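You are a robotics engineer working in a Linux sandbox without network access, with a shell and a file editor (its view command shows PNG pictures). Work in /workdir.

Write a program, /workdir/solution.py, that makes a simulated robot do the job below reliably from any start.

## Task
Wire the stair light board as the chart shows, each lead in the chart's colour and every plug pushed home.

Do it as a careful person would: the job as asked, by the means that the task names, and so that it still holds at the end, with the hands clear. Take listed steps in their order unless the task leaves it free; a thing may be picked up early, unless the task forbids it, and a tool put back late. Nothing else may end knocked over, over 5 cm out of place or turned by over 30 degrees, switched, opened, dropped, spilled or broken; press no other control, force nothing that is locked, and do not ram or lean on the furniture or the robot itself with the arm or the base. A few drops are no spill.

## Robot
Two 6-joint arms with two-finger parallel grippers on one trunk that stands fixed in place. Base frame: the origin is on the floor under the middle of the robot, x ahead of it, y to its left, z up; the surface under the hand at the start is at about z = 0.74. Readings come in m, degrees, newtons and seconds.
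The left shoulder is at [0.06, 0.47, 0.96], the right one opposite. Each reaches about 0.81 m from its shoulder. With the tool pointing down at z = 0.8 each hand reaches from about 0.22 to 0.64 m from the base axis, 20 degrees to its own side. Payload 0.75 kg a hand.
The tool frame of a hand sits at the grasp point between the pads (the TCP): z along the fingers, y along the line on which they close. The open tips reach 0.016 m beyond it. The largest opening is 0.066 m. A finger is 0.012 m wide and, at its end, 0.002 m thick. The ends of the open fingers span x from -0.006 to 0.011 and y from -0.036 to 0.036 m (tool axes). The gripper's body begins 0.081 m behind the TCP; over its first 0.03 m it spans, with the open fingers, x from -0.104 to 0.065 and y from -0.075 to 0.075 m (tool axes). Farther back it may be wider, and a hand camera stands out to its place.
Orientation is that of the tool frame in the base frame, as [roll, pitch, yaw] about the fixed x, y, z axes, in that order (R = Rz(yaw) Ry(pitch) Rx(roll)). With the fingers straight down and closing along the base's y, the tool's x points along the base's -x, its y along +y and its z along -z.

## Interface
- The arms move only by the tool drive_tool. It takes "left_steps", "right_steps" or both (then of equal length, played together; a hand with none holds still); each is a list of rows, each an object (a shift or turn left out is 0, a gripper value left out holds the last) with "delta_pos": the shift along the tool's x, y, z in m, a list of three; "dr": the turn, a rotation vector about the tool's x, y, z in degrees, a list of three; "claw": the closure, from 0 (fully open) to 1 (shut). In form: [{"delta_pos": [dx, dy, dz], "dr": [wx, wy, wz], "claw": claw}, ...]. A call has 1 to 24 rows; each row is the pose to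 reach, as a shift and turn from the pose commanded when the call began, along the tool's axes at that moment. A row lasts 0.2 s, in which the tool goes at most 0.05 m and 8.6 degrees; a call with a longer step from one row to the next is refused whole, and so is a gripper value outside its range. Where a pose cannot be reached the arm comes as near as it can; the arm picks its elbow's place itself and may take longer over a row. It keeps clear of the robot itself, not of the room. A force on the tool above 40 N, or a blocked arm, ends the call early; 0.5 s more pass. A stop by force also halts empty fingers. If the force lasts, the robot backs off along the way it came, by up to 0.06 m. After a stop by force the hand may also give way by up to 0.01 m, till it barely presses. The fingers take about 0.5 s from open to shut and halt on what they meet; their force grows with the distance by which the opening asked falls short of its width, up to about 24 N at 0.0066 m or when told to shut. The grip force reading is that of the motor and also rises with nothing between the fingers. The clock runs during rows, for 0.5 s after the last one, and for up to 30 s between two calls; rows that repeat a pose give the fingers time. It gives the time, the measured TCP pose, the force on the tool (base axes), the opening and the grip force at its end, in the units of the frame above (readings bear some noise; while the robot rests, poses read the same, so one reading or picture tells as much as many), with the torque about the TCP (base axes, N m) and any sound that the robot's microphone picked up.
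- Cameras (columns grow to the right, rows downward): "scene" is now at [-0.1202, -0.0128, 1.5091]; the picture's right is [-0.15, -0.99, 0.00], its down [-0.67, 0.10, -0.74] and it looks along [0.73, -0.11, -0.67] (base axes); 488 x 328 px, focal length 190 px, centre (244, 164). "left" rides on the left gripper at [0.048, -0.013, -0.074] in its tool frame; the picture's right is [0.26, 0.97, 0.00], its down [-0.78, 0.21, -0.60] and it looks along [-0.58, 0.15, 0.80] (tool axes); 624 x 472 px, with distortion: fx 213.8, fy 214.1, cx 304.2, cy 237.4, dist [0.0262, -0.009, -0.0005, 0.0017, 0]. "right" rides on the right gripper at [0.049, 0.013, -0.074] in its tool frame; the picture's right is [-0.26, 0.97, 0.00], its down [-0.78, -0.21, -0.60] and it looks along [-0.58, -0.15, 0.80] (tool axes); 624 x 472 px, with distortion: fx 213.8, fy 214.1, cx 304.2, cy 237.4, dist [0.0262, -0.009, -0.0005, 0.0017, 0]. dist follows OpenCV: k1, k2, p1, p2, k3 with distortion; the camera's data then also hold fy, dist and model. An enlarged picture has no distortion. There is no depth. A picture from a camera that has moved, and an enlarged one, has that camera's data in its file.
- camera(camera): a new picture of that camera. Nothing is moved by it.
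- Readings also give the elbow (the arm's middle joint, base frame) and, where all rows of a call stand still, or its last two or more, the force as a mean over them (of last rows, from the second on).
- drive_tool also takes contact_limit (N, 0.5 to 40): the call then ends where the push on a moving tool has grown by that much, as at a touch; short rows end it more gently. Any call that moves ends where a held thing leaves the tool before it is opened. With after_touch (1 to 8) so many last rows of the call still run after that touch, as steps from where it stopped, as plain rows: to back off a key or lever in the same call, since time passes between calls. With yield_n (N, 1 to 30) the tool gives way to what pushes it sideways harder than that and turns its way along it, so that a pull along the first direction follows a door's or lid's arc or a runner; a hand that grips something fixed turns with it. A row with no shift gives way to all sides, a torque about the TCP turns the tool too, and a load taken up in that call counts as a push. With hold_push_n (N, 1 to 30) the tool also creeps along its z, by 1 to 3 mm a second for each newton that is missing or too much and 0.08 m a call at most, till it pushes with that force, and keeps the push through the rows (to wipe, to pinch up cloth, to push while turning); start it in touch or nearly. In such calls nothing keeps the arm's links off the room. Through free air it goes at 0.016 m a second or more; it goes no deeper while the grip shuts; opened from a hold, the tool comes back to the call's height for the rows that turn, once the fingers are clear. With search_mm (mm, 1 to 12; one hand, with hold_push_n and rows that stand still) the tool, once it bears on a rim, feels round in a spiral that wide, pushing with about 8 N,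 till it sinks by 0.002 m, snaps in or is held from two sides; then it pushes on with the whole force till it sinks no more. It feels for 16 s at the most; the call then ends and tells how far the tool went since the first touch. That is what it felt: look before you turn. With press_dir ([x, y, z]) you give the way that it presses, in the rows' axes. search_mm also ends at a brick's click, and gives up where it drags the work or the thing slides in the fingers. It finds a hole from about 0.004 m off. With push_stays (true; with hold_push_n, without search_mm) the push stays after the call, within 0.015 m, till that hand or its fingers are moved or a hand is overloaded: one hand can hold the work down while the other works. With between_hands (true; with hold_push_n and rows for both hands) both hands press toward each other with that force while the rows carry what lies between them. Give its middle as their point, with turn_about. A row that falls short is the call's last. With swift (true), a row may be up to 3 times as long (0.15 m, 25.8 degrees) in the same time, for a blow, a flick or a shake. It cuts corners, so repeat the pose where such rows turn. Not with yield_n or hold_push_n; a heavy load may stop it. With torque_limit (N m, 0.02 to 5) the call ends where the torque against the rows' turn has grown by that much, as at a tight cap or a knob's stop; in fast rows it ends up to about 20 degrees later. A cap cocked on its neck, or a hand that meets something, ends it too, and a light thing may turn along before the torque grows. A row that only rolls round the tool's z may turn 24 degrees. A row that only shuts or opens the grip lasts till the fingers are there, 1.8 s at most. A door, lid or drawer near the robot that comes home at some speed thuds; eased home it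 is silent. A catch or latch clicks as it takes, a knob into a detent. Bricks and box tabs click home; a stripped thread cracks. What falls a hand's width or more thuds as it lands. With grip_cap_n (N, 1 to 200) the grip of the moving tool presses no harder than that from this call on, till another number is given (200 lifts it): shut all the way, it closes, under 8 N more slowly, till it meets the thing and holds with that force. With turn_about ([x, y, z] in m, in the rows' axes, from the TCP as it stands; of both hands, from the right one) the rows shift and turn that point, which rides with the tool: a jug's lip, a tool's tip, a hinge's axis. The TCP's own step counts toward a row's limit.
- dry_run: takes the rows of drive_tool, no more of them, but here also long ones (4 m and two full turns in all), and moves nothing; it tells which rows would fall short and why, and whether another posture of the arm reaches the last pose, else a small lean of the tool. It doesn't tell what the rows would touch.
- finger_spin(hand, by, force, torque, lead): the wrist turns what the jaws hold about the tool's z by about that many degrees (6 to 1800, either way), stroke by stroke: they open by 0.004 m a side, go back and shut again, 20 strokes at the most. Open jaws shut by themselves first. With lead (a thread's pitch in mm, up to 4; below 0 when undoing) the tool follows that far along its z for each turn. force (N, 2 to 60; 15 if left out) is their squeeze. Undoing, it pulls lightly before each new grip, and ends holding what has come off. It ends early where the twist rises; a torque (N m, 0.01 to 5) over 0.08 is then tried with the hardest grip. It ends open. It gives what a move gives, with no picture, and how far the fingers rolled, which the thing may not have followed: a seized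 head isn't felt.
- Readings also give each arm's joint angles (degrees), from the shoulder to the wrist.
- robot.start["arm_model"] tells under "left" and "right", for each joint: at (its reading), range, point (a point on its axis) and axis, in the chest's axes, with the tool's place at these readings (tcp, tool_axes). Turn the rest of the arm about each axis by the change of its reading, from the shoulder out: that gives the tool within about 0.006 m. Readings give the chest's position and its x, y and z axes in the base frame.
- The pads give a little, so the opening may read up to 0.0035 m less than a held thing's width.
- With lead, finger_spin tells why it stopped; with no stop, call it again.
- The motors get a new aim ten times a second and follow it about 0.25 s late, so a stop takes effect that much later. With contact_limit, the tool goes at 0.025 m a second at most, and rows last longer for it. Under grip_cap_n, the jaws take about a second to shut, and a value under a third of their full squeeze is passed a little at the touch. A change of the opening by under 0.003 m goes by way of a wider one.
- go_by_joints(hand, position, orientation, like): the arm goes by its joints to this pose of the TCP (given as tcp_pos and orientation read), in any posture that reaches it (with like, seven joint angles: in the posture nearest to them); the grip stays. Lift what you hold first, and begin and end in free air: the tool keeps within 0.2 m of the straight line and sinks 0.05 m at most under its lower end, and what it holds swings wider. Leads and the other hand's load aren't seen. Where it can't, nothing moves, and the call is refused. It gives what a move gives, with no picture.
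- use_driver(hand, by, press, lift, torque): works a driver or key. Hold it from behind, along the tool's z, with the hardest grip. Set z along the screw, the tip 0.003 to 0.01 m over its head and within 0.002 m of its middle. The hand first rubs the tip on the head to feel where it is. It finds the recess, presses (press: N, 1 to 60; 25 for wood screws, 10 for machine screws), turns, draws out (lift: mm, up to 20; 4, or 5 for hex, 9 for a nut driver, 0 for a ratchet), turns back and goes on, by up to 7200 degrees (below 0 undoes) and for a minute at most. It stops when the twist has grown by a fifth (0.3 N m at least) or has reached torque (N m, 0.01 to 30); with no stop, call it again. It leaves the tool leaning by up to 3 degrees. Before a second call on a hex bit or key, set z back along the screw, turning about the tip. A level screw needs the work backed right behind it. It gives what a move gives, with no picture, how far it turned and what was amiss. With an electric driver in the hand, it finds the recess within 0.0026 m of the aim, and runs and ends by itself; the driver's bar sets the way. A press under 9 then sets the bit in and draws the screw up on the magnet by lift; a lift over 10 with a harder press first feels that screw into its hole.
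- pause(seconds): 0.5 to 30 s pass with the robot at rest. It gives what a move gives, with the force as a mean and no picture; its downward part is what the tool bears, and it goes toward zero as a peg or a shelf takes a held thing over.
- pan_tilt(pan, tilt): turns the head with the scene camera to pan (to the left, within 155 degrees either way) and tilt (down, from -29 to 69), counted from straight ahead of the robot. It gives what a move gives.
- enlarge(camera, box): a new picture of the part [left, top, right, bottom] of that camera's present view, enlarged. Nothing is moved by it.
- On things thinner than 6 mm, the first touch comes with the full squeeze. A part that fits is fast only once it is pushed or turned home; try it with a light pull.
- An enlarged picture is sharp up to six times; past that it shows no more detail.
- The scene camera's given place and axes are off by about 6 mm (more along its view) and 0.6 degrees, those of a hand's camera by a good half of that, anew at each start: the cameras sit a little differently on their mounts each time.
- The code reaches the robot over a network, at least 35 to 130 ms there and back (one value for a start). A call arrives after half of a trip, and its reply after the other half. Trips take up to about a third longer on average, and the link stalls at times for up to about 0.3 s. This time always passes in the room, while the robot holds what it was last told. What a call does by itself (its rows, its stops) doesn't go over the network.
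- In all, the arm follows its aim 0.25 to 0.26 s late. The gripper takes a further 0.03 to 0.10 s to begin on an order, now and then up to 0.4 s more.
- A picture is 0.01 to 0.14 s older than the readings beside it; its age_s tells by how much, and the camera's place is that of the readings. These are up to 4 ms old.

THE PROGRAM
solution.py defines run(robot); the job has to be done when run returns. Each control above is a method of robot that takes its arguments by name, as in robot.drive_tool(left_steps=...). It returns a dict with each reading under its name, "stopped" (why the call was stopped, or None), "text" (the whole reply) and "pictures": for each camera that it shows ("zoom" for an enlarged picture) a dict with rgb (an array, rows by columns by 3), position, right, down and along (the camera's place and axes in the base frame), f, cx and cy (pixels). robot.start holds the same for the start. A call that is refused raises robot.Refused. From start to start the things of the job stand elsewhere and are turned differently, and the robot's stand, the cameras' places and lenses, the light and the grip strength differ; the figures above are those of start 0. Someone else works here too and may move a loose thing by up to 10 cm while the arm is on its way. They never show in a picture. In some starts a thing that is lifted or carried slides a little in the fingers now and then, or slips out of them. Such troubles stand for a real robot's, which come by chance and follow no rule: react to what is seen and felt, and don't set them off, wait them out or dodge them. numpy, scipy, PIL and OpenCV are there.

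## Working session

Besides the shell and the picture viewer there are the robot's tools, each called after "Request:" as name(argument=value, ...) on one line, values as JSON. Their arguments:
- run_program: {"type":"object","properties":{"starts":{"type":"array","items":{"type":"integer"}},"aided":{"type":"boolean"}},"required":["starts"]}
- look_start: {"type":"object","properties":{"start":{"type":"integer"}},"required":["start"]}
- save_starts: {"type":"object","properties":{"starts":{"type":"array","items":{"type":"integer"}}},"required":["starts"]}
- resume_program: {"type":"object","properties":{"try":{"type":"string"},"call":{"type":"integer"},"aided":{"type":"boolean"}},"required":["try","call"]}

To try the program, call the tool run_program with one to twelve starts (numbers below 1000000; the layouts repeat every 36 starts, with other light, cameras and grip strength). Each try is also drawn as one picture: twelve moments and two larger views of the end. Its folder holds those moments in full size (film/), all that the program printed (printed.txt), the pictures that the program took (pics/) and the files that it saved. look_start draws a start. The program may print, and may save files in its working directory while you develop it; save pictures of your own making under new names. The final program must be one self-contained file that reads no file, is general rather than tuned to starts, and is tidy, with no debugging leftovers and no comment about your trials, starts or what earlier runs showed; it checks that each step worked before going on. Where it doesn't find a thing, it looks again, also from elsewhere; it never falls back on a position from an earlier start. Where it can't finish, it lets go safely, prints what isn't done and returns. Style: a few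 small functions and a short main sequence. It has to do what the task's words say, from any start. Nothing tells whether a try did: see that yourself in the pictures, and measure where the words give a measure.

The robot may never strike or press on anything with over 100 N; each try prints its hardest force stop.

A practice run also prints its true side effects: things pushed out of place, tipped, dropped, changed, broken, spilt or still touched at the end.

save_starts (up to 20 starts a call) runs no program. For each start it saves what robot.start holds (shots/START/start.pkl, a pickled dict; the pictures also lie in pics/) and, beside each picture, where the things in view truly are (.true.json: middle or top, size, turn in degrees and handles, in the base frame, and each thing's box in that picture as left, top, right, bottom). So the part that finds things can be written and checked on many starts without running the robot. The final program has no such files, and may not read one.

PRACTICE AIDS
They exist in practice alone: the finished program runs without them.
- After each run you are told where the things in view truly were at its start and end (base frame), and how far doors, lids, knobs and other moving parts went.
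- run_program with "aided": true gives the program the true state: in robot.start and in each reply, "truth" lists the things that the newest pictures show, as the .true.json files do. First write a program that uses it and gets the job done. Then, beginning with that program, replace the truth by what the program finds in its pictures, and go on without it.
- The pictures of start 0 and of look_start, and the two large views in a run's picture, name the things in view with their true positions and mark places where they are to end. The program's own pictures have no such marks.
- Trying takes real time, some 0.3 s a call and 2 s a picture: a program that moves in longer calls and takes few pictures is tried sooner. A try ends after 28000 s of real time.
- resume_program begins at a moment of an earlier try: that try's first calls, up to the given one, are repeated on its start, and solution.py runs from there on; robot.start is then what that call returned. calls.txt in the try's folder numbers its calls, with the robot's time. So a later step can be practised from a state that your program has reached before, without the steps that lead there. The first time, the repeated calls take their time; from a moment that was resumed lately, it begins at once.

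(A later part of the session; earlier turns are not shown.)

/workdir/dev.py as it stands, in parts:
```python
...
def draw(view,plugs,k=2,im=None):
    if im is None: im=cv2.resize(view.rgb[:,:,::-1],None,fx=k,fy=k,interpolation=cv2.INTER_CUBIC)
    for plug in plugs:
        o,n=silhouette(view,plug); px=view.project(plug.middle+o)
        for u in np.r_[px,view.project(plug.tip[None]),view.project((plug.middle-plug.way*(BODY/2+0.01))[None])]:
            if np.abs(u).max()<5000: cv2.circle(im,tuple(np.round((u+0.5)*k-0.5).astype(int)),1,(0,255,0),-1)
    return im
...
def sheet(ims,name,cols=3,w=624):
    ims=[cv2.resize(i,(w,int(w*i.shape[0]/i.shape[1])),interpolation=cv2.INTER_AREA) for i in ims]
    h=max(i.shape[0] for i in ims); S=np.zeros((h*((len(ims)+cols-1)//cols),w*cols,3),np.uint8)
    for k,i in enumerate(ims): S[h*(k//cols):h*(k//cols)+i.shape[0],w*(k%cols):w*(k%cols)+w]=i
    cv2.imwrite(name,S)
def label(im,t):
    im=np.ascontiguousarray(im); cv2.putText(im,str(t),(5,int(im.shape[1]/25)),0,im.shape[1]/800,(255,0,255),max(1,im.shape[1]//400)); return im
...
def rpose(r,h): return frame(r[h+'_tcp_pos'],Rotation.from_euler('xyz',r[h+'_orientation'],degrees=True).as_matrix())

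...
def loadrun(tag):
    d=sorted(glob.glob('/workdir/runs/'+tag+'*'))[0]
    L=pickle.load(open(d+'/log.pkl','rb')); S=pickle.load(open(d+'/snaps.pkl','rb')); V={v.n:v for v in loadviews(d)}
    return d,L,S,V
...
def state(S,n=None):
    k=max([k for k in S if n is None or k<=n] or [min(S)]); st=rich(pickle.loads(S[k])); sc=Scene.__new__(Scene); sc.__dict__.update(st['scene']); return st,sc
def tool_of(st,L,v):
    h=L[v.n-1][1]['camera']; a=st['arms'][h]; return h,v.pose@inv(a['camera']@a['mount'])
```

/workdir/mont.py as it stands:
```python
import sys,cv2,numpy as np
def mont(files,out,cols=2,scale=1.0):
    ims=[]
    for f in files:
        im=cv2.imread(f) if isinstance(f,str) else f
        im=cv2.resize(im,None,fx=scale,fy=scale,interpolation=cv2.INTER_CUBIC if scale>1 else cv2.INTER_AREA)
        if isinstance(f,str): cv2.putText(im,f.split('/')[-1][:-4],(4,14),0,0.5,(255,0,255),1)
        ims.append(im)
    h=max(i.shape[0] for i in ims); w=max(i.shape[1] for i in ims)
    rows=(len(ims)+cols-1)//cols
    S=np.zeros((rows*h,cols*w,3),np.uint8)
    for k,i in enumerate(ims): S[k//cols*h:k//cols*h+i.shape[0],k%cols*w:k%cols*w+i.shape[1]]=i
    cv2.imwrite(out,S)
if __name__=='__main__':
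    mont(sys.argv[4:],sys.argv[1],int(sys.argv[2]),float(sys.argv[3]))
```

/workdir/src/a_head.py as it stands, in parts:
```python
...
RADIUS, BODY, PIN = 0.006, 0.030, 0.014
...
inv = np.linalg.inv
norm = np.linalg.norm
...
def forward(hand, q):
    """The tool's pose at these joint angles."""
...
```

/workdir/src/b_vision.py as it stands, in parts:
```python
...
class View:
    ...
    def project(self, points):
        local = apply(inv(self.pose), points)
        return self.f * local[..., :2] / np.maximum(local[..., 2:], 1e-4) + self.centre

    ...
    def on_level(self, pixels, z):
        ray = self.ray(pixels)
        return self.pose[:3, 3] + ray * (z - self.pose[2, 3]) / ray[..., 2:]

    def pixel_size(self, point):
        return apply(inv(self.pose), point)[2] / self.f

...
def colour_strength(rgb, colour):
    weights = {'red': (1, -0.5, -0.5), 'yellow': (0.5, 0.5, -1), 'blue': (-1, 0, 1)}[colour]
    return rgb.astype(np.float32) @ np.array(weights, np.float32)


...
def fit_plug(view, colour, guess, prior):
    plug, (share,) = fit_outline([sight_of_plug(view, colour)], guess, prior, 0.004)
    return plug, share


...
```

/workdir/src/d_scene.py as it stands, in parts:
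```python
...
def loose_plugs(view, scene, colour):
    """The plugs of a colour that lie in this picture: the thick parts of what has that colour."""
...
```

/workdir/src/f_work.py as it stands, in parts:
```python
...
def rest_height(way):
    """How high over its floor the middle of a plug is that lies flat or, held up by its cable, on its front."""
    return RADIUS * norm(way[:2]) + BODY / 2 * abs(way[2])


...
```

```bash
cd /workdir && cat seg.py | head -30; python3 seg.py 040_start301 185-240 | cut -c1-190; python3 seg.py 040_start155 225-260 | cut -c1-190
```

```text
import sys,re,glob
d=glob.glob('/workdir/runs/'+sys.argv[1]+'*')[0]
for r in sys.argv[2:]:
    a,b=map(int,r.split('-')); print('--',r)
    for l in open(d+'/notes.txt'):
        m=re.match(r'\[(\d+)\]',l)
        if m and a<=int(m[1])<=b: print(l.rstrip().replace('array(','').replace('np.float64','')[:190])
-- 185-240
[187] snap 9 loose 3 standing 3 home t 270.3
[187] LANDED ([-42.7, -34.6,   6. ]), (127.9), (-97.0))
[187] PLAN 2.7 left [0.436 0.021 0.781] th90 g8 (0.7) -> downstairs 2 b55 sw0 (0.6)
[190] locate [-5.9  4.2 -7.6] [-1.    0.01  0.01] 0.99 TRUE d[-11.   6.  -8.] z0.782 tilt 90/91
[196] at grasp [-2.8 -1.3 -7.8]
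[196] TROUBLE the fingers did not get round the plug
[201] board 0.94 0.0
[204] snap 9 loose 3 standing 3 home t 289.1
[204] LANDED ([-46.8, -34.9,   6. ]), (131.4), (-99.0))
[204] PLAN 4.0 left [0.435 0.025 0.781] th100 g0 (1.2) -> downstairs 2 b55 sw0 (0.6)
[207] locate [-5.8  5.7 -8.2] [-1.    0.05  0.01] 0.98 TRUE d[-12.   6.  -9.] z0.782 tilt 90/90
[214] at grasp [-0.1 -2.7 -8.4]
[214] TROUBLE the fingers did not get round the plug
[219] board 0.94 0.0
[222] snap 9 loose 3 standing 3 home t 309.4
[222] LANDED ([-51.5, -35.3,   6. ]), (135.4), (-101.0))
[222] PLAN 4.3 left [0.434 0.029 0.781] th90 g16 (2.4) -> downstairs 2 b55 sw0 (0.6)
[225] locate [-2.3 -0.  -1.9] [-1.    0.08 -0.01] 0.93 TRUE d[-8.  2. -3.] z0.782 tilt 90/89
[230] at grasp [-1.6 -2.  -1.8]
[231] gripped 0.0107 [ 9.4  0.  14.7] th 90 piv [ 6.9 -4.2]
[235] side look [ 9.   0.1 14.3] th 92 piv [ 6.3 -4. ] [0.86 0.84] 1.0 [ 0.2 -0.2  0.4]
[236] head [ 8.7  0.1 15.2] th 88 piv [ 6.4 -4.5] [1. 0.] 0.22 [-7.2 -8.8  0. ]
[236] held [ 8.8  0.2 15.1] th 91 piv [ 6.2 -4.6] [0.98] TRUE d[-6.  1. -0.] z0.806 tilt 37/36
[236] socket [ 0.3 -0.4  0.7] tip [-0.8  2.4  8.6]
[240] over [-1.2  1.3  0.9] [-0.7  0.7 -0. ]
-- 225-260
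[228] board 0.91 0.0
[231] snap 8 loose 4 standing 4 home t 340.2
[231] PLAN 2.1 right [ 0.429 -0.23   0.746] th80 g0 (0.1) -> upstairs 1 b55 sw0 (1.3) L[-42.  35.]
[234] locate [-1.5 -0.1 -2.5] [-1. -0.  0.] 0.97 TRUE d[-4.  1. -2.] z0.746 tilt 90/90
[239] at grasp [ 0.4  3.4 -0.2]
[239] TROUBLE the fingers did not get round the plug
[244] board 0.91 0.0
[247] snap 8 loose 4 standing 4 home t 377.5
[247] PLAN 2.4 left [0.409 0.377 0.746] th70 g0 (0.4) -> downstairs 1 b55 sw0 (1.8) L[41. 34.]
[250] locate [-2.5  0.5 -1.3] [-1. -0. -0.] 0.95 TRUE d[-5.  2. -1.] z0.746 tilt 90/90
[252] at grasp [-0.7 -0.9 -0.8]
[253] gripped 0.0103 [ 6.7  0.  15.3] th 70 piv [ 5.6 -3.1]
[256] hang ([[[  18.,  -10., -194.])]], 'mate side', (41.8), 'trail', (-75.0))
[260] side look [ 6.2  0.8 15.1] th 70 piv [ 5.1 -3. ] [0.9  0.97] 1.0 [0.7 0.6 0.6]
```

```bash
cd /workdir && python3 seg.py 040_start304 355-420 | cut -c1-200; cat > t75.py <<'E'
from dev import *
d,L,S,V=loadrun(sys.argv[1]); a,b=map(int,sys.argv[2].split('-'))
for n in range(a,b+1):
    name,k,r,c=L[n-1]
    if name in('drive_tool','go_by_joints'):
        h=k.get('hand') or ('left' if 'left_steps' in k else 'right'); st=k.get(h+'_steps',[{}])
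        print(n,name[:5],h,len(st),np.round(1000*np.array(st[-1].get('delta_pos',[0])),1),np.round(1000*np.array(r[h+'_tcp_pos']),1),r[h+'_force'],r[h+'_width'],r[h+'_joint angles'],(r['stopped'] or '')[:50])
E
python3 t75.py 040_start155 232-240; python3 t75.py 040_start304 372-392
```

```text
-- 355-420
[355] standing [-0.1 -0.2] 0.73 0.91 gap 0.1 TRUE d[-1.  2.  1.] z0.789 tilt 1/1
[360] board 0.9 0.0
[363] snap 5 loose 7 standing 7 home t 537.1
[363] LANDED ([-34.6, -88.9,   6. ]), (162.1), (-95.0))
[363] LAY AGAIN 3.9 left [ 0.369 -0.113  0.793] th40 g90 (0.4) -> downstairs 2 b35 sw0 (3.5) L[ 38. -19.]
[367] standing [ 0.3 -0.3] 0.72 0.96 gap -0.0 TRUE d[-1.  2.  2.] z0.789 tilt 1/2
[373] at grasp [ 2.8  1.  -2. ]
[374] gripped 0.0103 [ 2.6 -0.  13.7] th 40 piv [ 2.5 -2. ]
[375] pull 2 [-0.4  0.3 -0.1] [4.9, -7.9, -2.7]
[376] pull 5 [-0.4  0.6  0. ] [4.8, -9.7, -6.4]
[377] pull 8 [-0.4  0.4  1.6] [-0.3, 0.8, -7.4]
[378] pull 11 [-0.6  0.3  2. ] [2.4, -3.2, -8.1]
[379] pull 14 [-0.9  0.5  2.9] [0.7, -1.6, -17.3]
[380] pull 17 [-0.8  0.5  3.3] [3.9, -8.1, -17.2]
[381] pull 20 [-0.6 -0.1  3.7] [5.5, -14.4, -20.8]
[382] pull 23 [-0.2 -0.6  4.4] [7.9, -22.0, -20.0]
[383] pull 26 [ 0.  -1.1  5.1] [6.5, -16.1, -22.3]
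[384] pull 29 [ 0.1 -1.2  6.4] [6.6, -16.9, -24.7]
[385] pull 32 [ 0.8 -1.8  7.5] [8.0, -18.7, -25.6]
[386] STOPPED stopped in row 1 (left hand): the arm was blocked; the commanded pose is now the measured one
[386] pull 35 [ 1.9 -2.3  8.9] [-0.2, 1.4, 0.9]
[387] STOPPED stopped in row 5 (left hand): the force on the tool passed its limit at 40 N (the readings are from after the stop); the commanded pose is now the measured one
[387] HEARD pop
[387] pull 38 [ 4.  -9.6 20.5] [0.6, -1.0, -1.1]
[391] hang ([[[  -8.,   30., -188.])]], 'mate side', (0.0), 'trail', (-63.0))
[396] side look [ 2.7  0.2 13.7] th 47 piv [ 2.3 -2.2] [0.9  0.67] 1.0 [0.2 0.6 0.5]
[397] head [ 2.8  0.3 13.7] th 44 piv [ 2.5 -2. ] [0.97 0.03] 0.48 [-0.1  7.9  0. ]
[397] held [ 2.6  0.2 14. ] th 46 piv [ 2.5 -2.5] [0.91] TRUE d[-1.  3.  2.] z0.811 tilt 9/12
[397] socket [ 0.  -0.3  0.7] tip [-3.6  3.2  7.7]
[398] over [ 0.7 -0.7  3. ] [-0.6  0.8 -0. ]
[399] set in [ 1.7 -2.  -0.7] TRUE d[-0.  2.  2.] z0.802 tilt 9/11
[400] set in [ 2.2 -2.6 -1. ] TRUE d[-0.  2.  2.] z0.802 tilt 9/11
[401] set in [ 2.3 -2.5 -1. ] TRUE d[0. 2. 2.] z0.802 tilt 9/11
[405] vaulted -0.9
[407] side look [-1.2  0.4  9. ] th 26 piv [-3.  -2.6] [0.57 0.68] 0.95 [0.2 0.7 0.4]
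[407] side look [-1.4  0.1  9.1] th 27 piv [-3.1 -2.8] [0.63 0.62] 0.95 [0.2 0.7 0.4]
[408] head [-1.3  0.1  9.1] th 27 piv [-2.9 -2.8] [0.77 0.  ] 0.33 [ 0.3  0.1 -0. ]
[408] held [-1.4  0.1  9.4] th 27 piv [-2.8 -3. ] [0.67] TRUE d[1. 1. 4.] z0.800 tilt 7/7
[408] stood [ 2.1 -2.1 -1.1] 7.0
[409] push 1 [-0.3  1.1 22. ] 4.2 [-3.4, 7.0, 5.2] TRUE d[-0.  2.  2.] z0.799 tilt 4/3
[410] push 4 [-0.   1.  18.2] 8.0 [-4.9, 8.0, 8.1] TRUE d[-0.  2.  2.] z0.795 tilt 3/3
[411] push 8 [ 0.2  0.9 15.8] 10.4 [-0.9, 3.9, 13.3] TRUE d[0. 2. 2.] z0.793 tilt 3/3
[412] HEARD snap
[412] push 11 [ 0.4  0.6 11.5] 14.6 [-0.5, 2.3, 15.2] TRUE d[-1.  2.  1.] z0.789 tilt 3/3
[413] pushed True 14.9
[417] standing [-0.1  0.2] 0.73 0.99 gap 0.1 TRUE d[-1.  2.  2.] z0.789 tilt 1/0
232 drive right 1 [0] [ 302.8 -429.7 1103.1] [2.1, -0.3, -0.5] 0.0199 [-29.5, -31.3, 0.0, 124.8, 50.9, 88.7, -93.3] 
233 drive right 23 [ 92.  -24.3 387.7] [ 444.  -228.3  791.8] [1.1, 1.1, 3.4] 0.0199 [29.0, 38.4, 0.0, 86.1, 8.2, 63.6, 26.7] 
235 drive right 2 [ 0.8 -0.8 20.1] [ 441.5 -229.8  771.2] [1.2, 0.2, 3.4] 0.0199 [29.0, 40.3, 0.0, 87.3, 8.3, 60.5, 26.6] 
236 drive right 2 [ 0.6 -0.2 13.2] [ 438.7 -230.5  758.8] [2.0, 0.9, 2.1] 0.0199 [29.1, 41.3, 0.0, 88.3, 8.5, 58.5, 26.5] 
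237 drive right 1 [-1.   2.  -0.5] [ 438.3 -230.1  758.3] [-7.7, -5.4, 6.2] 0.0195 [29.1, 41.4, 0.0, 88.2, 8.5, 58.6, 26.5] 
238 drive right 1 [-1.3  1.7 -1.1] [ 438.4 -229.9  758.3] [-9.8, -6.2, 6.3] 0.0193 [29.1, 41.6, 0.0, 87.8, 8.5, 59.1, 26.5] 
239 drive right 2 [ -3.    4.2 -11.6] [ 439.5 -225.1  759.4] [-1.8, -1.5, -2.4] 0.0197 [29.5, 41.7, 0.0, 87.3, 8.9, 59.0, 26.3] 
240 drive right 7 [  43.4    8.6 -230.1] [ 435.4 -226.6  990.1] [2.2, 0.0, -4.4] 0.0197 [29.4, 23.9, 0.0, 70.7, 8.1, 93.6, 29.9] 
372 drive left 2 [-6.7  1.3 -9.9] [ 369.7 -106.2  802.8] [5.8, -14.2, -5.7] 0.0196 [64.6, 51.2, 0.0, 66.7, -21.2, 27.4, 34.8] 
373 drive left 1 [-1.6 -0.4 -0.6] [ 369.7 -105.9  802.5] [4.5, -10.0, -4.3] 0.0196 [64.6, 51.2, 0.0, 66.7, -20.9, 27.3, 34.5] 
374 drive left 1 [0] [ 369.1 -106.3  802.8] [1.3, -3.4, -0.1] 0.0103 [64.7, 51.1, 0.0, 66.9, -21.1, 27.1, 34.6] 
375 drive left 1 [-0.1 -5.5 -4.3] [ 368.7 -106.1  802.8] [4.9, -7.9, -2.7] 0.0103 [64.6, 51.1, 0.0, 66.8, -20.4, 27.3, 33.8] 
376 drive left 1 [-6.  -0.5 -3.4] [ 368.6 -105.8  802.9] [4.8, -9.7, -6.4] 0.0102 [64.6, 51.0, 0.0, 66.8, -20.4, 27.5, 34.0] 
377 drive left 1 [-10.8  -2.   -5.6] [ 368.6 -106.   804.5] [-0.3, 0.8, -7.4] 0.0102 [64.6, 51.0, 0.0, 66.5, -19.9, 27.9, 33.4] 
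378 drive left 1 [-2.1 -0.3 -3.1] [ 368.4 -106.1  804.8] [2.4, -3.2, -8.1] 0.0102 [64.7, 51.0, 0.0, 66.5, -20.1, 28.0, 33.6] 
379 drive left 1 [-6.2  1.2 -3.4] [ 368.1 -106.   805.7] [0.7, -1.6, -17.3] 0.0102 [64.7, 50.9, 0.0, 66.3, -20.0, 28.4, 33.6] 
380 drive left 1 [-7.4 -0.8 -4.7] [ 368.2 -106.   806.1] [3.9, -8.1, -17.2] 0.0102 [64.7, 50.9, 0.0, 66.3, -20.1, 28.4, 33.9] 
381 drive left 1 [-5.9 -0.9 -3.7] [ 368.4 -106.6  806.5] [5.5, -14.4, -20.8] 0.0102 [64.7, 50.9, 0.0, 66.2, -20.0, 28.4, 33.3] 
382 drive left 1 [-6.2 -1.1 -4.3] [ 368.8 -107.   807.2] [7.9, -22.0, -20.0] 0.0103 [64.7, 50.9, 0.0, 66.2, -20.0, 28.2, 33.3] 
383 drive left 1 [-6.1 -1.5 -4. ] [ 369.  -107.5  807.9] [6.5, -16.1, -22.3] 0.0102 [64.7, 50.8, 0.0, 66.2, -20.3, 28.2, 33.6] 
384 drive left 1 [-6.8 -0.6 -4.8] [ 369.1 -107.6  809.2] [6.6, -16.9, -24.7] 0.0102 [64.7, 50.8, 0.0, 66.1, -20.3, 28.4, 33.7] 
385 drive left 1 [-6.1 -0.8 -4. ] [ 369.8 -108.3  810.3] [8.0, -18.7, -25.6] 0.0103 [64.6, 50.8, 0.0, 65.9, -19.8, 28.3, 33.3] 
386 drive left 1 [-7.1 -1.3 -4.6] [ 371.  -108.8  811.8] [-0.2, 1.4, 0.9] 0.0102 [64.5, 50.8, 0.0, 65.7, -19.5, 28.4, 32.8] stopped in row 1 (left hand): the arm was blocked;
387 drive left 5 [-86.4 -14.2 -75.6] [ 373.2 -116.   823.3] [0.6, -1.0, -1.1] 0.0102 [64.7, 50.5, 0.0, 64.7, -20.4, 27.8, 33.6] stopped in row 5 (left hand): the force on the too
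388 drive left 6 [-121.5  -13.1 -148.3] [ 367.1 -116.2  995.8] [0.2, -1.9, -4.6] 0.0102 [65.8, 38.8, 0.0, 53.4, -15.3, 48.7, 25.4] 
389 go_by left 1 [0] [ 367.5 -117.6  973.9] [-6.7, 14.3, -3.4] 0.0102 [65.7, 41.3, 0.0, 52.0, -14.8, 49.9, 24.9] 
390 drive left 10 [ -23.9  -56.4 -196.9] [ 257.8  -80.4 1130.8] [6.6, -16.4, 6.5] 0.0102 [71.4, 26.8, 0.0, 44.7, -3.6, 74.4, 12.2] 
392 drive left 21 [190.2 159.2 228. ] [366.5  11.1 840.4] [1.7, -1.4, 2.8] 0.0102 [55.8, 30.0, 0.0, 98.5, 4.3, 16.1, -3.1] 
```

```bash
cd /workdir && cat > t76.py <<'E'
import re,glob,sys,numpy as np
np.set_printoptions(precision=1,suppress=True,linewidth=200)
num=lambda s:np.array(re.findall(r'-?\d+\.?\d*',s),float)
for d in sorted(glob.glob('runs/038_*')+glob.glob('runs/040_*')):
    N=open(d+'/notes.txt').read().split('\n'); out=[]
    for l in N:
        if '] locate' in l and 'TRUE' in l:
            a=num(l.split('locate')[1])
            if abs(a[7])+abs(a[8])<25: out.append('%d%s'%(a[9],'b' if a[10]>0.775 else ''))
    print(d[5:],' '.join(out))
E
python3 t76.py
```

```text
038_start155 -1 0b -2 -1b 0 -1b -1 -2 -1 -1 -1
038_start160 1 2b 2 2b 2 1b 2 2b 2 2 1
038_start163 0 1b 1 0b 0 1b 0 0 0 1 0b
038_start164 -1 0b -1 -1b 0 -1b -1 0b 0 -1b
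038_start207 1 0b -1 0b 1 0b 1 -3 0 0
038_start73 -2 1b 2 1b 1 0b -2 -2b 2 2 2 -1 0 -1
038_start74 1 1b 1 2b 1 1b 0 2 0 2 2 0 -1 2 2
038_start76 0 1b 1 0b -1 2b 1 1b 1 2 2 0 1 1
038_start78 1 0b 2 0b 0 0b 0 0 0 0 1 0
038_start80 0 0b 0 0b -1 0b 0 -1b 0 1 0 0 0 1
038_start84 -1 -1b -1 0b -1 0b -1 0 0 -1 -1 -1
038_start86 0 1b 2 1b 1 2b 1 2 2 2 2b
040_start155 -1 -1b -2 -1 -1b -3 -2b -1 0b 0b 0b -1 0b
040_start163 0 1b 1 1b 0 2b 0 0 0 1 3 3
040_start301 -5 -1b -2 -8b -9b -3b 0 -4b -4b -5 -4b -1 -1 -1 -5 -3 -2
040_start302 0 2b 2 0b 1 2b 1 3 3 2 2 1 2
040_start304 1 2b 1 2b 2 2b 2b 1 -1 2 2 1 1 1
040_start305 0 0b 1 0b 0 1b 2 0 0 1 1 2 2 2
```

```bash
cd /workdir && cat > t77.py <<'E'
from dev import *
import re
d,L,S,V=loadrun('040_start301'); out=[]
for n in (54,190,207):
    st,sc=state(S,n); v=V[n]
    c=v.on_level(np.array([312,236.]),0.782 if n>100 else 0.746)
    col,plug=min(sc.loose,key=lambda cp:norm(cp[1].middle-c))
    floor=plug.middle[2]-RADIUS
    prior=lambda fit:2*np.arcsinh([(fit.middle[2]-floor-rest_height(fit.way))/0.0015,max(0,fit.way[2])/0.03])
    fit,share=fit_plug(v,col,plug,prior); print(n,col,fit,share,plug.middle,v.pixel_size(fit.middle))
    im=draw(v,[fit],2); out.append(im)
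    s=colour_strength(v.rgb,col); out.append(cv2.resize(cv2.cvtColor(np.clip(s*1.5,0,255).astype(np.uint8),cv2.COLOR_GRAY2BGR),None,fx=2,fy=2))
    p=v.project(fit.middle); print(s[int(p[1]),int(p[0])-60:int(p[0])+60:2].astype(int))
sheet(out[:4],'v/a.png',2,800)
E
python3 t77.py; grep -h LANDED runs/038_*/notes.txt runs/040_*/notes.txt | sed 's/.*)), *np.float64(\([0-9.]*\)).*/\1/; s/.*]), np.float64(\([0-9.]*\)).*/\1/' | sort -n | cut -d. -f1 | tr '\n' ' '
```

```text
54 yellow Plug(middle=array([0.5032, 0.3023, 0.7414]), way=array([-0.9646, -0.2637, -0.0035])) 0.9318181818181818 [0.5075 0.3009 0.746 ] 0.0001562014506066025
[-16 -15 -15 -14 -12 -12 -11  -8  -8  -7   0  38  79 100 123 131 140 147 151 156 162 167 170 173 173 174 174 174 174 172 172 168 164 164 164 164 166 168 170 168 166 166 168 172 179 182 186 186 184
 168  89   3 -12 -14 -14 -13 -13 -13 -13 -11]
190 yellow Plug(middle=array([0.4297, 0.0248, 0.7737]), way=array([-0.9998,  0.0123,  0.0144])) 0.9777777777777777 [0.4356 0.0207 0.7813] 0.00015408902589661983
[ 30  28  26  23  23  22  22  22  16  14  41  76  92 104 112 115 118 120 123 125 125 128 129 129 134 135 136 138 140 141 144 144 146 148 151 155 155 156 156 156 157 157 157 157 157 159 159 158 157
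 146 127  68  30  19  24  22  27  27  27  27]
207 yellow Plug(middle=array([0.4291, 0.0304, 0.7729]), way=array([-0.9988,  0.0483,  0.0029])) 0.9555555555555556 [0.4349 0.0247 0.7813] 0.00015469528809090676
[ 27  23  21  21  21  20  17  13  11  16  43  71  87  98 104 113 119 126 130 133 135 137 139 140 141 145 150 152 156 158 158 158 162 163 164 164 166 168 169 168 170 170 172 172 175 175 173 171 165
 160 143  94  40  26  25  29  27  29  29  29]
[505] LANDED None 41 42 43 45 60 62 69 72 73 73 75 84 93 93 94 98 102 105 106 107 107 109 109 109 109 111 111 111 112 113 114 114 114 114 114 114 115 115 116 117 117 117 118 118 119 119 120 121 121 121 122 122 122 123 123 123 123 123 123 123 124 124 124 124 124 126 126 126 127 127 128 128 129 129 129 130 131 131 134 134 134 134 135 135 136 137 137 138 138 139 139 139 140 140 141 142 142 142 142 142 143 143 143 143 144 144 144 144 145 145 146 146 148 148 150 152 154 157 158 160 162 167 174 182 
```

View /workdir/v/a.png

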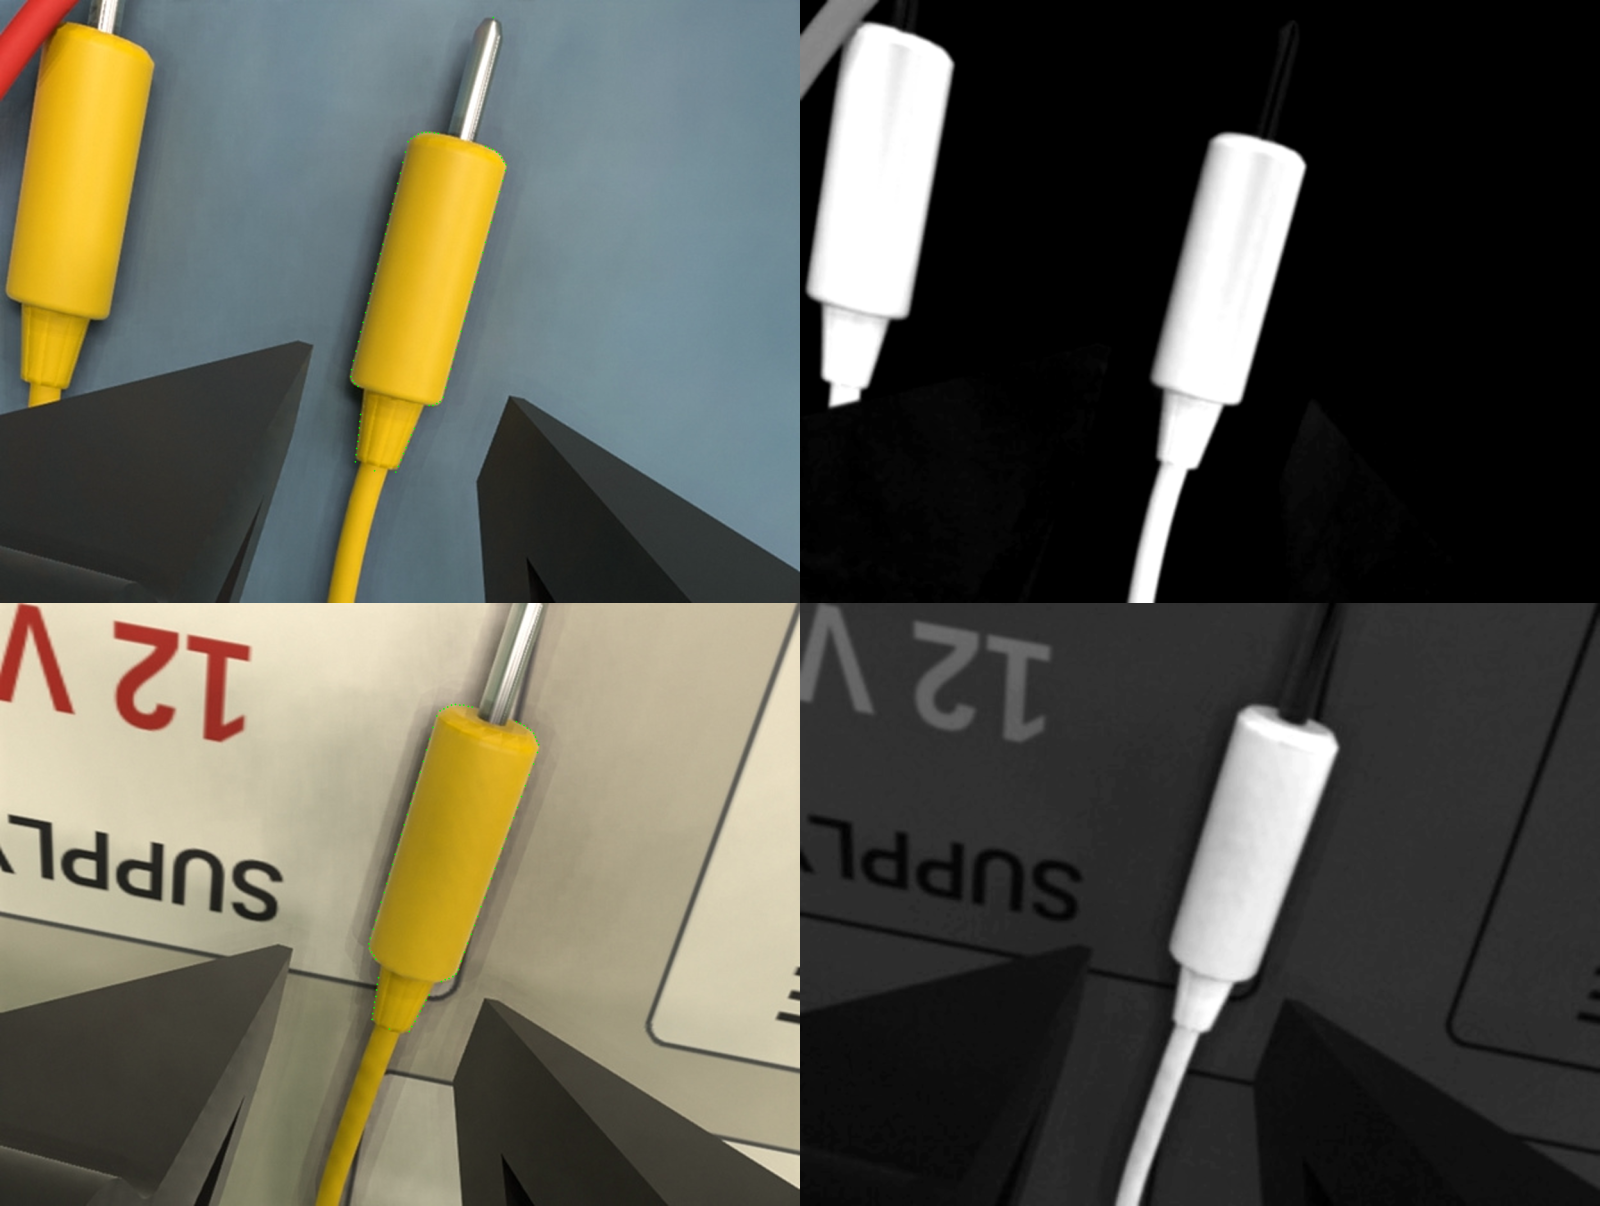

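```bash
cd /workdir && cat > t78.py <<'E'
from dev import *
import re
num=lambda s:np.array(re.findall(r'-?\d+\.?\d*',s),float)
for tag in sys.argv[1:]:
    d,L,S,V=loadrun(tag); st,sc=state(S); print(tag)
    for l in open(d+'/notes.txt'):
        if '] locate' in l and 'TRUE' in l:
            n=int(l[1:l.index(']')]); a=num(l.split('locate')[1]); h,T=tool_of(st,L,V[n]); A=st['arms'][h]
            r=L[n-2][2]; q=np.radians(np.delete(r[h+'_joint angles'],2)); P=forward(h,q+A['offsets'])@inv(forward(h,q))@rpose(r,h)
            steps=L[n-2][1][h+'_steps']; last=np.array(steps[-1]['delta_pos'])-(steps[-2]['delta_pos'] if len(steps)>1 else 0)
            age=re.findall(r'age[^\n]{0,30}',L[n-1][2]['text'])
            print(n,h,a[7:10],(1000*(T[:3,3]-P[:3,3])).round(1),len(steps),round(1000*norm(last)),L[n-1][2].get('time_s'),r['time_s'],age)
print(L[n-1][2])
E
python3 t78.py 040_start301 040_start155 | cut -c1-600
```

```text
040_start301
54 left [-9.  3. -5.] [-0.1 -0.2 -0.7] 23 38 None 98.4 []
101 right [-8.  1. -1.] [-0.2 -0.1 -0.4] 23 42 None 162.5 []
145 right [-8.  2. -2.] [ 0.3  0.2 -0.2] 21 34 None 219.0 []
190 left [-11.   6.  -8.] [-0.4  0.5 -1.3] 23 41 None 278.9 []
207 left [-12.   6.  -9.] [-0.1  0.  -0.5] 23 41 None 297.9 []
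225 left [-8.  2. -3.] [-0.  -0.  -0.5] 23 34 None 318.2 []
273 right [-8.  0. -0.] [ 0.6 -0.1  0.2] 20 34 None 383.7 []
318 right [-8.  1. -4.] [ 0.9 -0.7 -1.4] 6 43 None 452.4 []
320 right [-7.  3. -4.] [ 1.5 -0.1  0. ] 11 36 None 460.7 []
359 left [-9.  3. -5.] [-0.2  0.2 -0.5] 22 34 None 538.4 []
437 left [-8.  1. -4.] [ 0.4 -0.1 -1.1] 23 40 None 640.4 []
488 right [-7.  1. -1.] [ 0.1 -0.3 -0.2] 20 34 None 708.7 []
532 right [-7.  0. -1.] [ 0.1 -1.  -0.2] 18 34 None 768.2 []
534 right [-7.  1. -1.] [ 0.2 -1.4 -0.4] 15 33 None 776.7 []
572 left [-9.  2. -5.] [-0.2  0.2 -1.3] 22 34 None 826.4 []
618 left [-8.  2. -3.] [ 0.6  0.1 -0.8] 19 34 None 888.7 []
620 left [-8.  1. -2.] [ 0.8  0.1 -0.7] 16 32 None 897.4 []
040_start155
54 left [-4.  1. -1.] [ 0.1 -0.3 -0.8] 24 34 None 105.0 []
98 left [-5.  1. -1.] [-0.3  1.1 -0.4] 24 34 None 164.5 []
140 right [ -33. -165.   -2.] [ 0.1  0.2 -0.3] 22 34 None 217.6 []
188 right [ 44. -47.  -9.] [ 1.1  1.5 -0.9] 24 34 None 287.9 []
234 right [-4.  1. -2.] [ 0.2  0.2 -0.6] 23 34 None 367.8 []
250 left [-5.  2. -1.] [-0.4 -0.2 -0.5] 22 34 None 402.7 []
292 right [-4.  1. -1.] [ 0.4  0.5 -0.3] 23 41 None 467.9 []
334 right [-4.  1. -3.] [ 0.1 -0.1 -0.6] 23 34 None 533.5 []
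383 left [-4.  1. -2.] [ 0.  -0.1 -0.9] 23 33 None 610.1 []
429 left [-4.  2. -1.] [ 0.  -0.2 -0.2] 21 34 None 677.2 []
474 left [-4.  1. -0.] [-0.1 -0.5 -0.2] 1 33 None 739.2 []
476 left [-4.  1. -0.] [ 0.1 -0.5  0.1] 13 33 None 742.9 []
478 left [-4.  1. -0.] [ 0.2 -0.4 -0.3] 12 33 None 746.4 []
526 right [-3.  1. -1.] [-0.2  0.1 -0.5] 24 34 None 814.9 []
570 right [-4.  1. -0.] [ 0.3  0.2 -0.3] 1 41 None 877.0 []
{'stopped': None, 'text': '3.77 times; it has an f, cx and cy of its own', '3.77 times; it has an f, cx and cy of its own': '', 'truth': [{'name': 'red lead', 'centre': [0.241, 0.114, 0.85], 'corners': [[0.255, 0.065, 0.813], [0.256, 0.137, 0.835], [0.209, 0.131, 0.865], [0.255, 0.065, 0.822]], 'top_z': 0.884}, {'name': 'red plug', 'centre': [0.255, 0.065, 0.789], 'size': [0.012, 0.012, 0.053], 'yaw': -173.0, 'tilt': 1, 'foot_top_z': [0.762, 0.815]}, {'name': 'red plug', 'centre': [0.255, 0.138, 0.789], 'size': [0.012, 0.012, 0.053], 'yaw': -23.0, 'tilt': 0, 'foot_top_z': [0.762, 0.815]}, {'na
```

```bash
cd /workdir && python3 seg.py 040_start302 383-410 480-505 | cut -c1-200; python3 seg.py 040_start304 505-560 | cut -c1-200;  python3 seg.py 040_start305 120-160 | cut -c1-200
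```

```text
-- 383-410
[383] at grasp [ 0.7 -0.2  1. ]
[384] gripped 0.0108 [ 7.7  0.  11.8] th 80 piv [ 5.3 -0.3]
[388] side look [ 8.2  0.4 12.6] th 77 piv [ 6.  -0.7] [0.61 0.57] 0.78 [-0.7  3.2  0.5]
[388] side look [ 7.5  0.1 12.9] th 74 piv [ 5.5 -0.9] [0.61 0.73] 0.78 [-0.7  3.2  0.5]
[389] head [ 7.4 -0.  12.2] th 81 piv [ 5.1 -1. ] [0.36 0.65] 0.97 [-0.5  0.1  0.1]
[389] held [ 7.5 -0.  14.4] th 74 piv [ 5.9 -2.4] [0.74] TRUE d[  12. -101.   22.] z0.789 tilt 0/19
[389] socket [ 0.3 -0.1 -1.1] tip [ 1.9  4.8 10. ]
[393] over [-0.3  1.8  2.2] [-0. -1. -0.]
[394] set in [ 0.7  1.5 -2.4] TRUE d[  11. -106.   10.] z0.789 tilt 0/19
[395] set in [ 0.7  1.5 -2.5] TRUE d[  11. -106.   10.] z0.789 tilt 0/19
[396] set in [ 0.1  0.9 -2.3] TRUE d[  11. -106.   10.] z0.789 tilt 0/19
[401] vaulted 0.6
[403] side look [ 7.7 -0.2 14.3] th 70 piv [ 6.2 -1.7] [0.87 0.45] 0.77 [-0.2  3.7  0.5]
[403] side look [ 7.7 -0.2 14.4] th 69 piv [ 6.2 -1.8] [0.87 0.45] 0.77 [-0.2  3.7  0.5]
[404] head [ 7.9  0.1 13.7] th 68 piv [ 6.2 -1. ] [0.95 0.35] 0.83 [0.1 0.5 0.1]
[404] held [ 7.9  0.1 13.7] th 69 piv [ 6.2 -1.1] [0.82] TRUE d[   9. -117.   11.] z0.789 tilt 0/14
[404] stood [-0.6 -9.1 -2.7] 14.0
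[405] pull 2 [-0.4 -1.1  3.2] [0.4, -0.3, -7.3]
[406] pull 5 [1.8 1.6 9.4] [-0.7, -0.6, -6.5]
[407] pull 8 [ 2.3  3.2 18.5] [3.5, 2.7, -7.4]
[410] side look [ 8.3  0.4 12. ] th 76 piv [ 6.  -0.1] [0.53 0.81] 0.77 [-0.3  4.4  0.6]
-- 480-505
[483] board 0.84 0.0
[486] snap 3 loose 9 standing 9 home t 793.8
[486] LANDED ([226.6,  92.3, -31.1]), (123.5), (-30.0))
[486] PLAN 3.8 right [ 0.494 -0.238  0.746] th90 g0 (1.6) -> lamp L b55 sw0 (0.9)
[489] locate [-6.6  2.8  9.5] [0.11 0.99 0.06] 0.47 TRUE d[2. 6. 3.] z0.753 tilt 63/93
[489] TROUBLE the red plug is not where it was seen
[494] board 0.84 0.0
[497] snap 3 loose 9 standing 9 home t 809.6
[497] LANDED ([226.5,  92.4, -31.1]), (123.4), (-29.0))
[497] PLAN 4.6 right [ 0.494 -0.238  0.746] th100 g0 (1.5) -> lamp L b55 sw0 (0.9)
[500] locate [-7.   2.1 10.8] [ 0.03 -0.89 -0.46] 0.73 TRUE d[1. 0. 3.] z0.753 tilt 63/62
[502] locate [ 0.3 -0.  -0.2] [ 0.03 -0.88 -0.48] 0.95 TRUE d[2. 0. 2.] z0.753 tilt 63/61
-- 505-560
[508] standing [-0.6  0. ] 0.73 0.98 gap 0.1 TRUE d[-1.  3.  2.] z0.789 tilt 1/0
[513] board 0.89 0.0
[516] snap 3 loose 9 standing 9 home t 767.6
[516] LANDED ([-226.7,   75.3,  -31.9]), (115.0), (-144.0))
[516] PLAN 4.4 left [0.383 0.173 0.746] th80 g8 (1.5) -> fuse OUT b35 sw-15 (0.6)
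[519] locate [-2.3  0.6  4.5] [-0.69  0.67 -0.28] 0.19 TRUE d[ 1.  4. -1.] z0.751 tilt 67/74
[519] TROUBLE the red plug is not where it was seen
[524] board 0.89 0.0
[527] snap 3 loose 9 standing 9 home t 781.2
[527] LANDED ([-226.7,   75.2,  -31.9]), (114.9), (-144.0))
[527] PLAN 5.1 left [0.383 0.173 0.746] th70 g0 (3.1) -> fuse OUT b35 sw-15 (0.6)
[530] locate [-6.  -0.6  7.6] [-0.36  0.86 -0.37] 0.88 TRUE d[-2.  3.  2.] z0.751 tilt 67/68
[532] locate [-0.2 -0.4  0.7] [-0.35  0.84 -0.4 ] 0.97 TRUE d[-2.  2.  2.] z0.751 tilt 67/66
[537] at grasp [0.7 1.8 0.3]
[538] gripped 0.0105 [ 6.6 -0.  12.5] th 70 piv [ 4.5 -0.4]
[542] side look [ 6.3  0.4 12.9] th 74 piv [ 4.3 -1.3] [0.88 0.47] 1.0 [-0.4 -1.3  0.3]
[543] head [ 6.3  0.4 12.8] th 71 piv [ 4.3 -0.9] [0.97 0.81] 0.93 [-0.6 -0.4  0.1]
[543] held [ 6.2  0.5 13.5] th 73 piv [ 4.4 -1.8] [0.9] TRUE d[-1.  1.  1.] z0.810 tilt 35/37
[543] socket [-0.3 -0.5 -0.3] tip [ 1.   0.5 11.4]
[544] over [ 0.9 -0.8  2.7] [-0.2  1.  -0. ]
[545] set in [ 0.4 -2.1 -1.1] TRUE d[-0.  1.  0.] z0.797 tilt 38/38
[546] set in [ 0.7 -3.1 -1.3] TRUE d[-1.  0.  0.] z0.797 tilt 37/38
[547] set in [ 0.3  0.5 -2.6] TRUE d[-1.  1.  1.] z0.795 tilt 38/38
[555] vaulted 0.2
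[557] side look [ 2.4  0.2 11. ] th 34 piv [ 0.3 -0.4] [0.7  0.96] 0.97 [-0.2 -1.3  0.1]
[558] head [ 2.7 -0.  10.6] th 34 piv [0.2 0.1] [0.69 0.59] 0.67 [-0.6 -0.4  0. ]
[558] held [ 2.2  0.2 11.5] th 34 piv [ 0.7 -0.8] [0.72] TRUE d[-2.  2.  2.] z0.797 tilt 2/1
[558] stood [ 0.3  0.2 -5.9] 0.0
[559] push 1 [ 0.5  0.3 21.7] 8.0 [-4.3, 5.6, 4.7] TRUE d[-1.  2.  1.] z0.795 tilt 2/0
[560] push 4 [ 0.7 -0.3 20.3] 9.4 [-2.3, 3.3, 7.2] TRUE d[-1.  1.  1.] z0.794 tilt 1/0
-- 120-160
[122] vaulted 2.0
[124] side look [-0.5 -0.   3.9] th 49 piv [-6.6  3. ] [0.3  0.71] 0.7 [0.9 0.7 0.3]
[124] side look [-2.5 -0.2  2. ] th 49 piv [-9.4  3.1] [0.56 0.82] 0.7 [0.9 0.7 0.3]
[125] head [-1.8  2.  11.8] th 90 piv [-4.4 -1.3] [0.02 0.12] 0.35 [-2.  -2.4 -0. ]
[125] held [-3.1 -0.   2.5] th 48 piv [-9.5  2.2] [0.71] TRUE d[5. 0. 1.] z0.794 tilt 8/7
[125] stood [ 0.3 -0.2 -8.2] 7.0
[126] push 1 [-0.3 -0.1 10.8] 8.6 [-11.2, 11.3, 11.0] TRUE d[4. 1. 0.] z0.794 tilt 2/4
[127] push 4 [ 0.5 -0.3  9.5] 9.9 [-10.4, 11.0, 12.9] TRUE d[ 4.  1. -0.] z0.793 tilt 1/3
[129] side look [-3.3 -0.3  2.3] th 51 piv [-9.7  2.7] [0.85 0.78] 0.62 [1.1 1.1 0.2]
[130] head [-3.4 -0.2  2.6] th 50 piv [-9.6  2.2] [0.76 0.  ] 0.33 [ 9.3 -7.9 -0. ]
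[130] held [-3.4 -0.3  2.6] th 51 piv [-9.6  2.4] [0.77] TRUE d[3. 1. 0.] z0.793 tilt 1/1
[130] pushed False 9.8
[134] standing [ 0.5 -0.1] 0.82 0.69 gap 4.1 TRUE d[ 4.  0. -1.] z0.793 tilt 1/1
[139] board 0.97 0.0
[142] snap 10 loose 2 standing 1 home t 216.5
[142] PRESS 13.2 left [0.622 0.027 0.791] th50 g90 (13.2)
[146] standing [ 0.7 -0.6] 0.8 0.82 gap 4.2 TRUE d[ 4. -0. -0.] z0.793 tilt 1/3
[150] at grasp [ 0.7 -0.3  0.4]
[151] gripped 0.0108 [ 6.4  0.  12.5] th 55 piv [4.3 0.6]
[152] push 1 [ 0.7 -0.7 23.2] 10.1 [15.9, -12.0, -4.1] TRUE d[ 4.  0. -0.] z0.793 tilt 1/1
[153] push 4 [ 1.  -0.4 22.8] 10.6 [-11.3, 9.4, 13.4] TRUE d[ 5.  0. -1.] z0.793 tilt 1/1
[154] HEARD snap
[154] push 8 [ 1.1 -0.4 18.7] 14.6 [-8.7, 7.1, 16.2] TRUE d[ 5.  0. -1.] z0.789 tilt 1/1
[155] pushed True 14.8
[159] standing [ 0.2 -0.8] 0.73 0.86 gap 0.2 TRUE d[ 3. -0. -1.] z0.789 tilt 1/4
```

```bash
cd /workdir && cat > t79.py <<'E'
from dev import *
out=[]
for tag,ns in (('040_start302',(489,500,388)),('040_start304',(519,530)),('040_start302',(387,))):
    d,L,S,V=loadrun(tag)
    for n in ns:
        v=V[n]; st,sc=state(S,n); P=loose_plugs(v,sc,'red') if n>400 else []; print(tag,n,P); out.append(label(draw(v,P,2),'%s %d'%(tag,n)))
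sheet(out,'v/a.png',3,520)
E
python3 t79.py
```

```text
040_start302 489 [Plug(middle=array([ 0.4896, -0.2383,  0.746 ]), way=array([-0.1138, -0.9935, -0.    ]))]
040_start302 500 [Plug(middle=array([ 0.4909, -0.2346,  0.746 ]), way=array([-0.1631, -0.9866,  0.    ]))]
040_start302 388 []
040_start304 519 []
040_start304 530 []
040_start302 387 []
```

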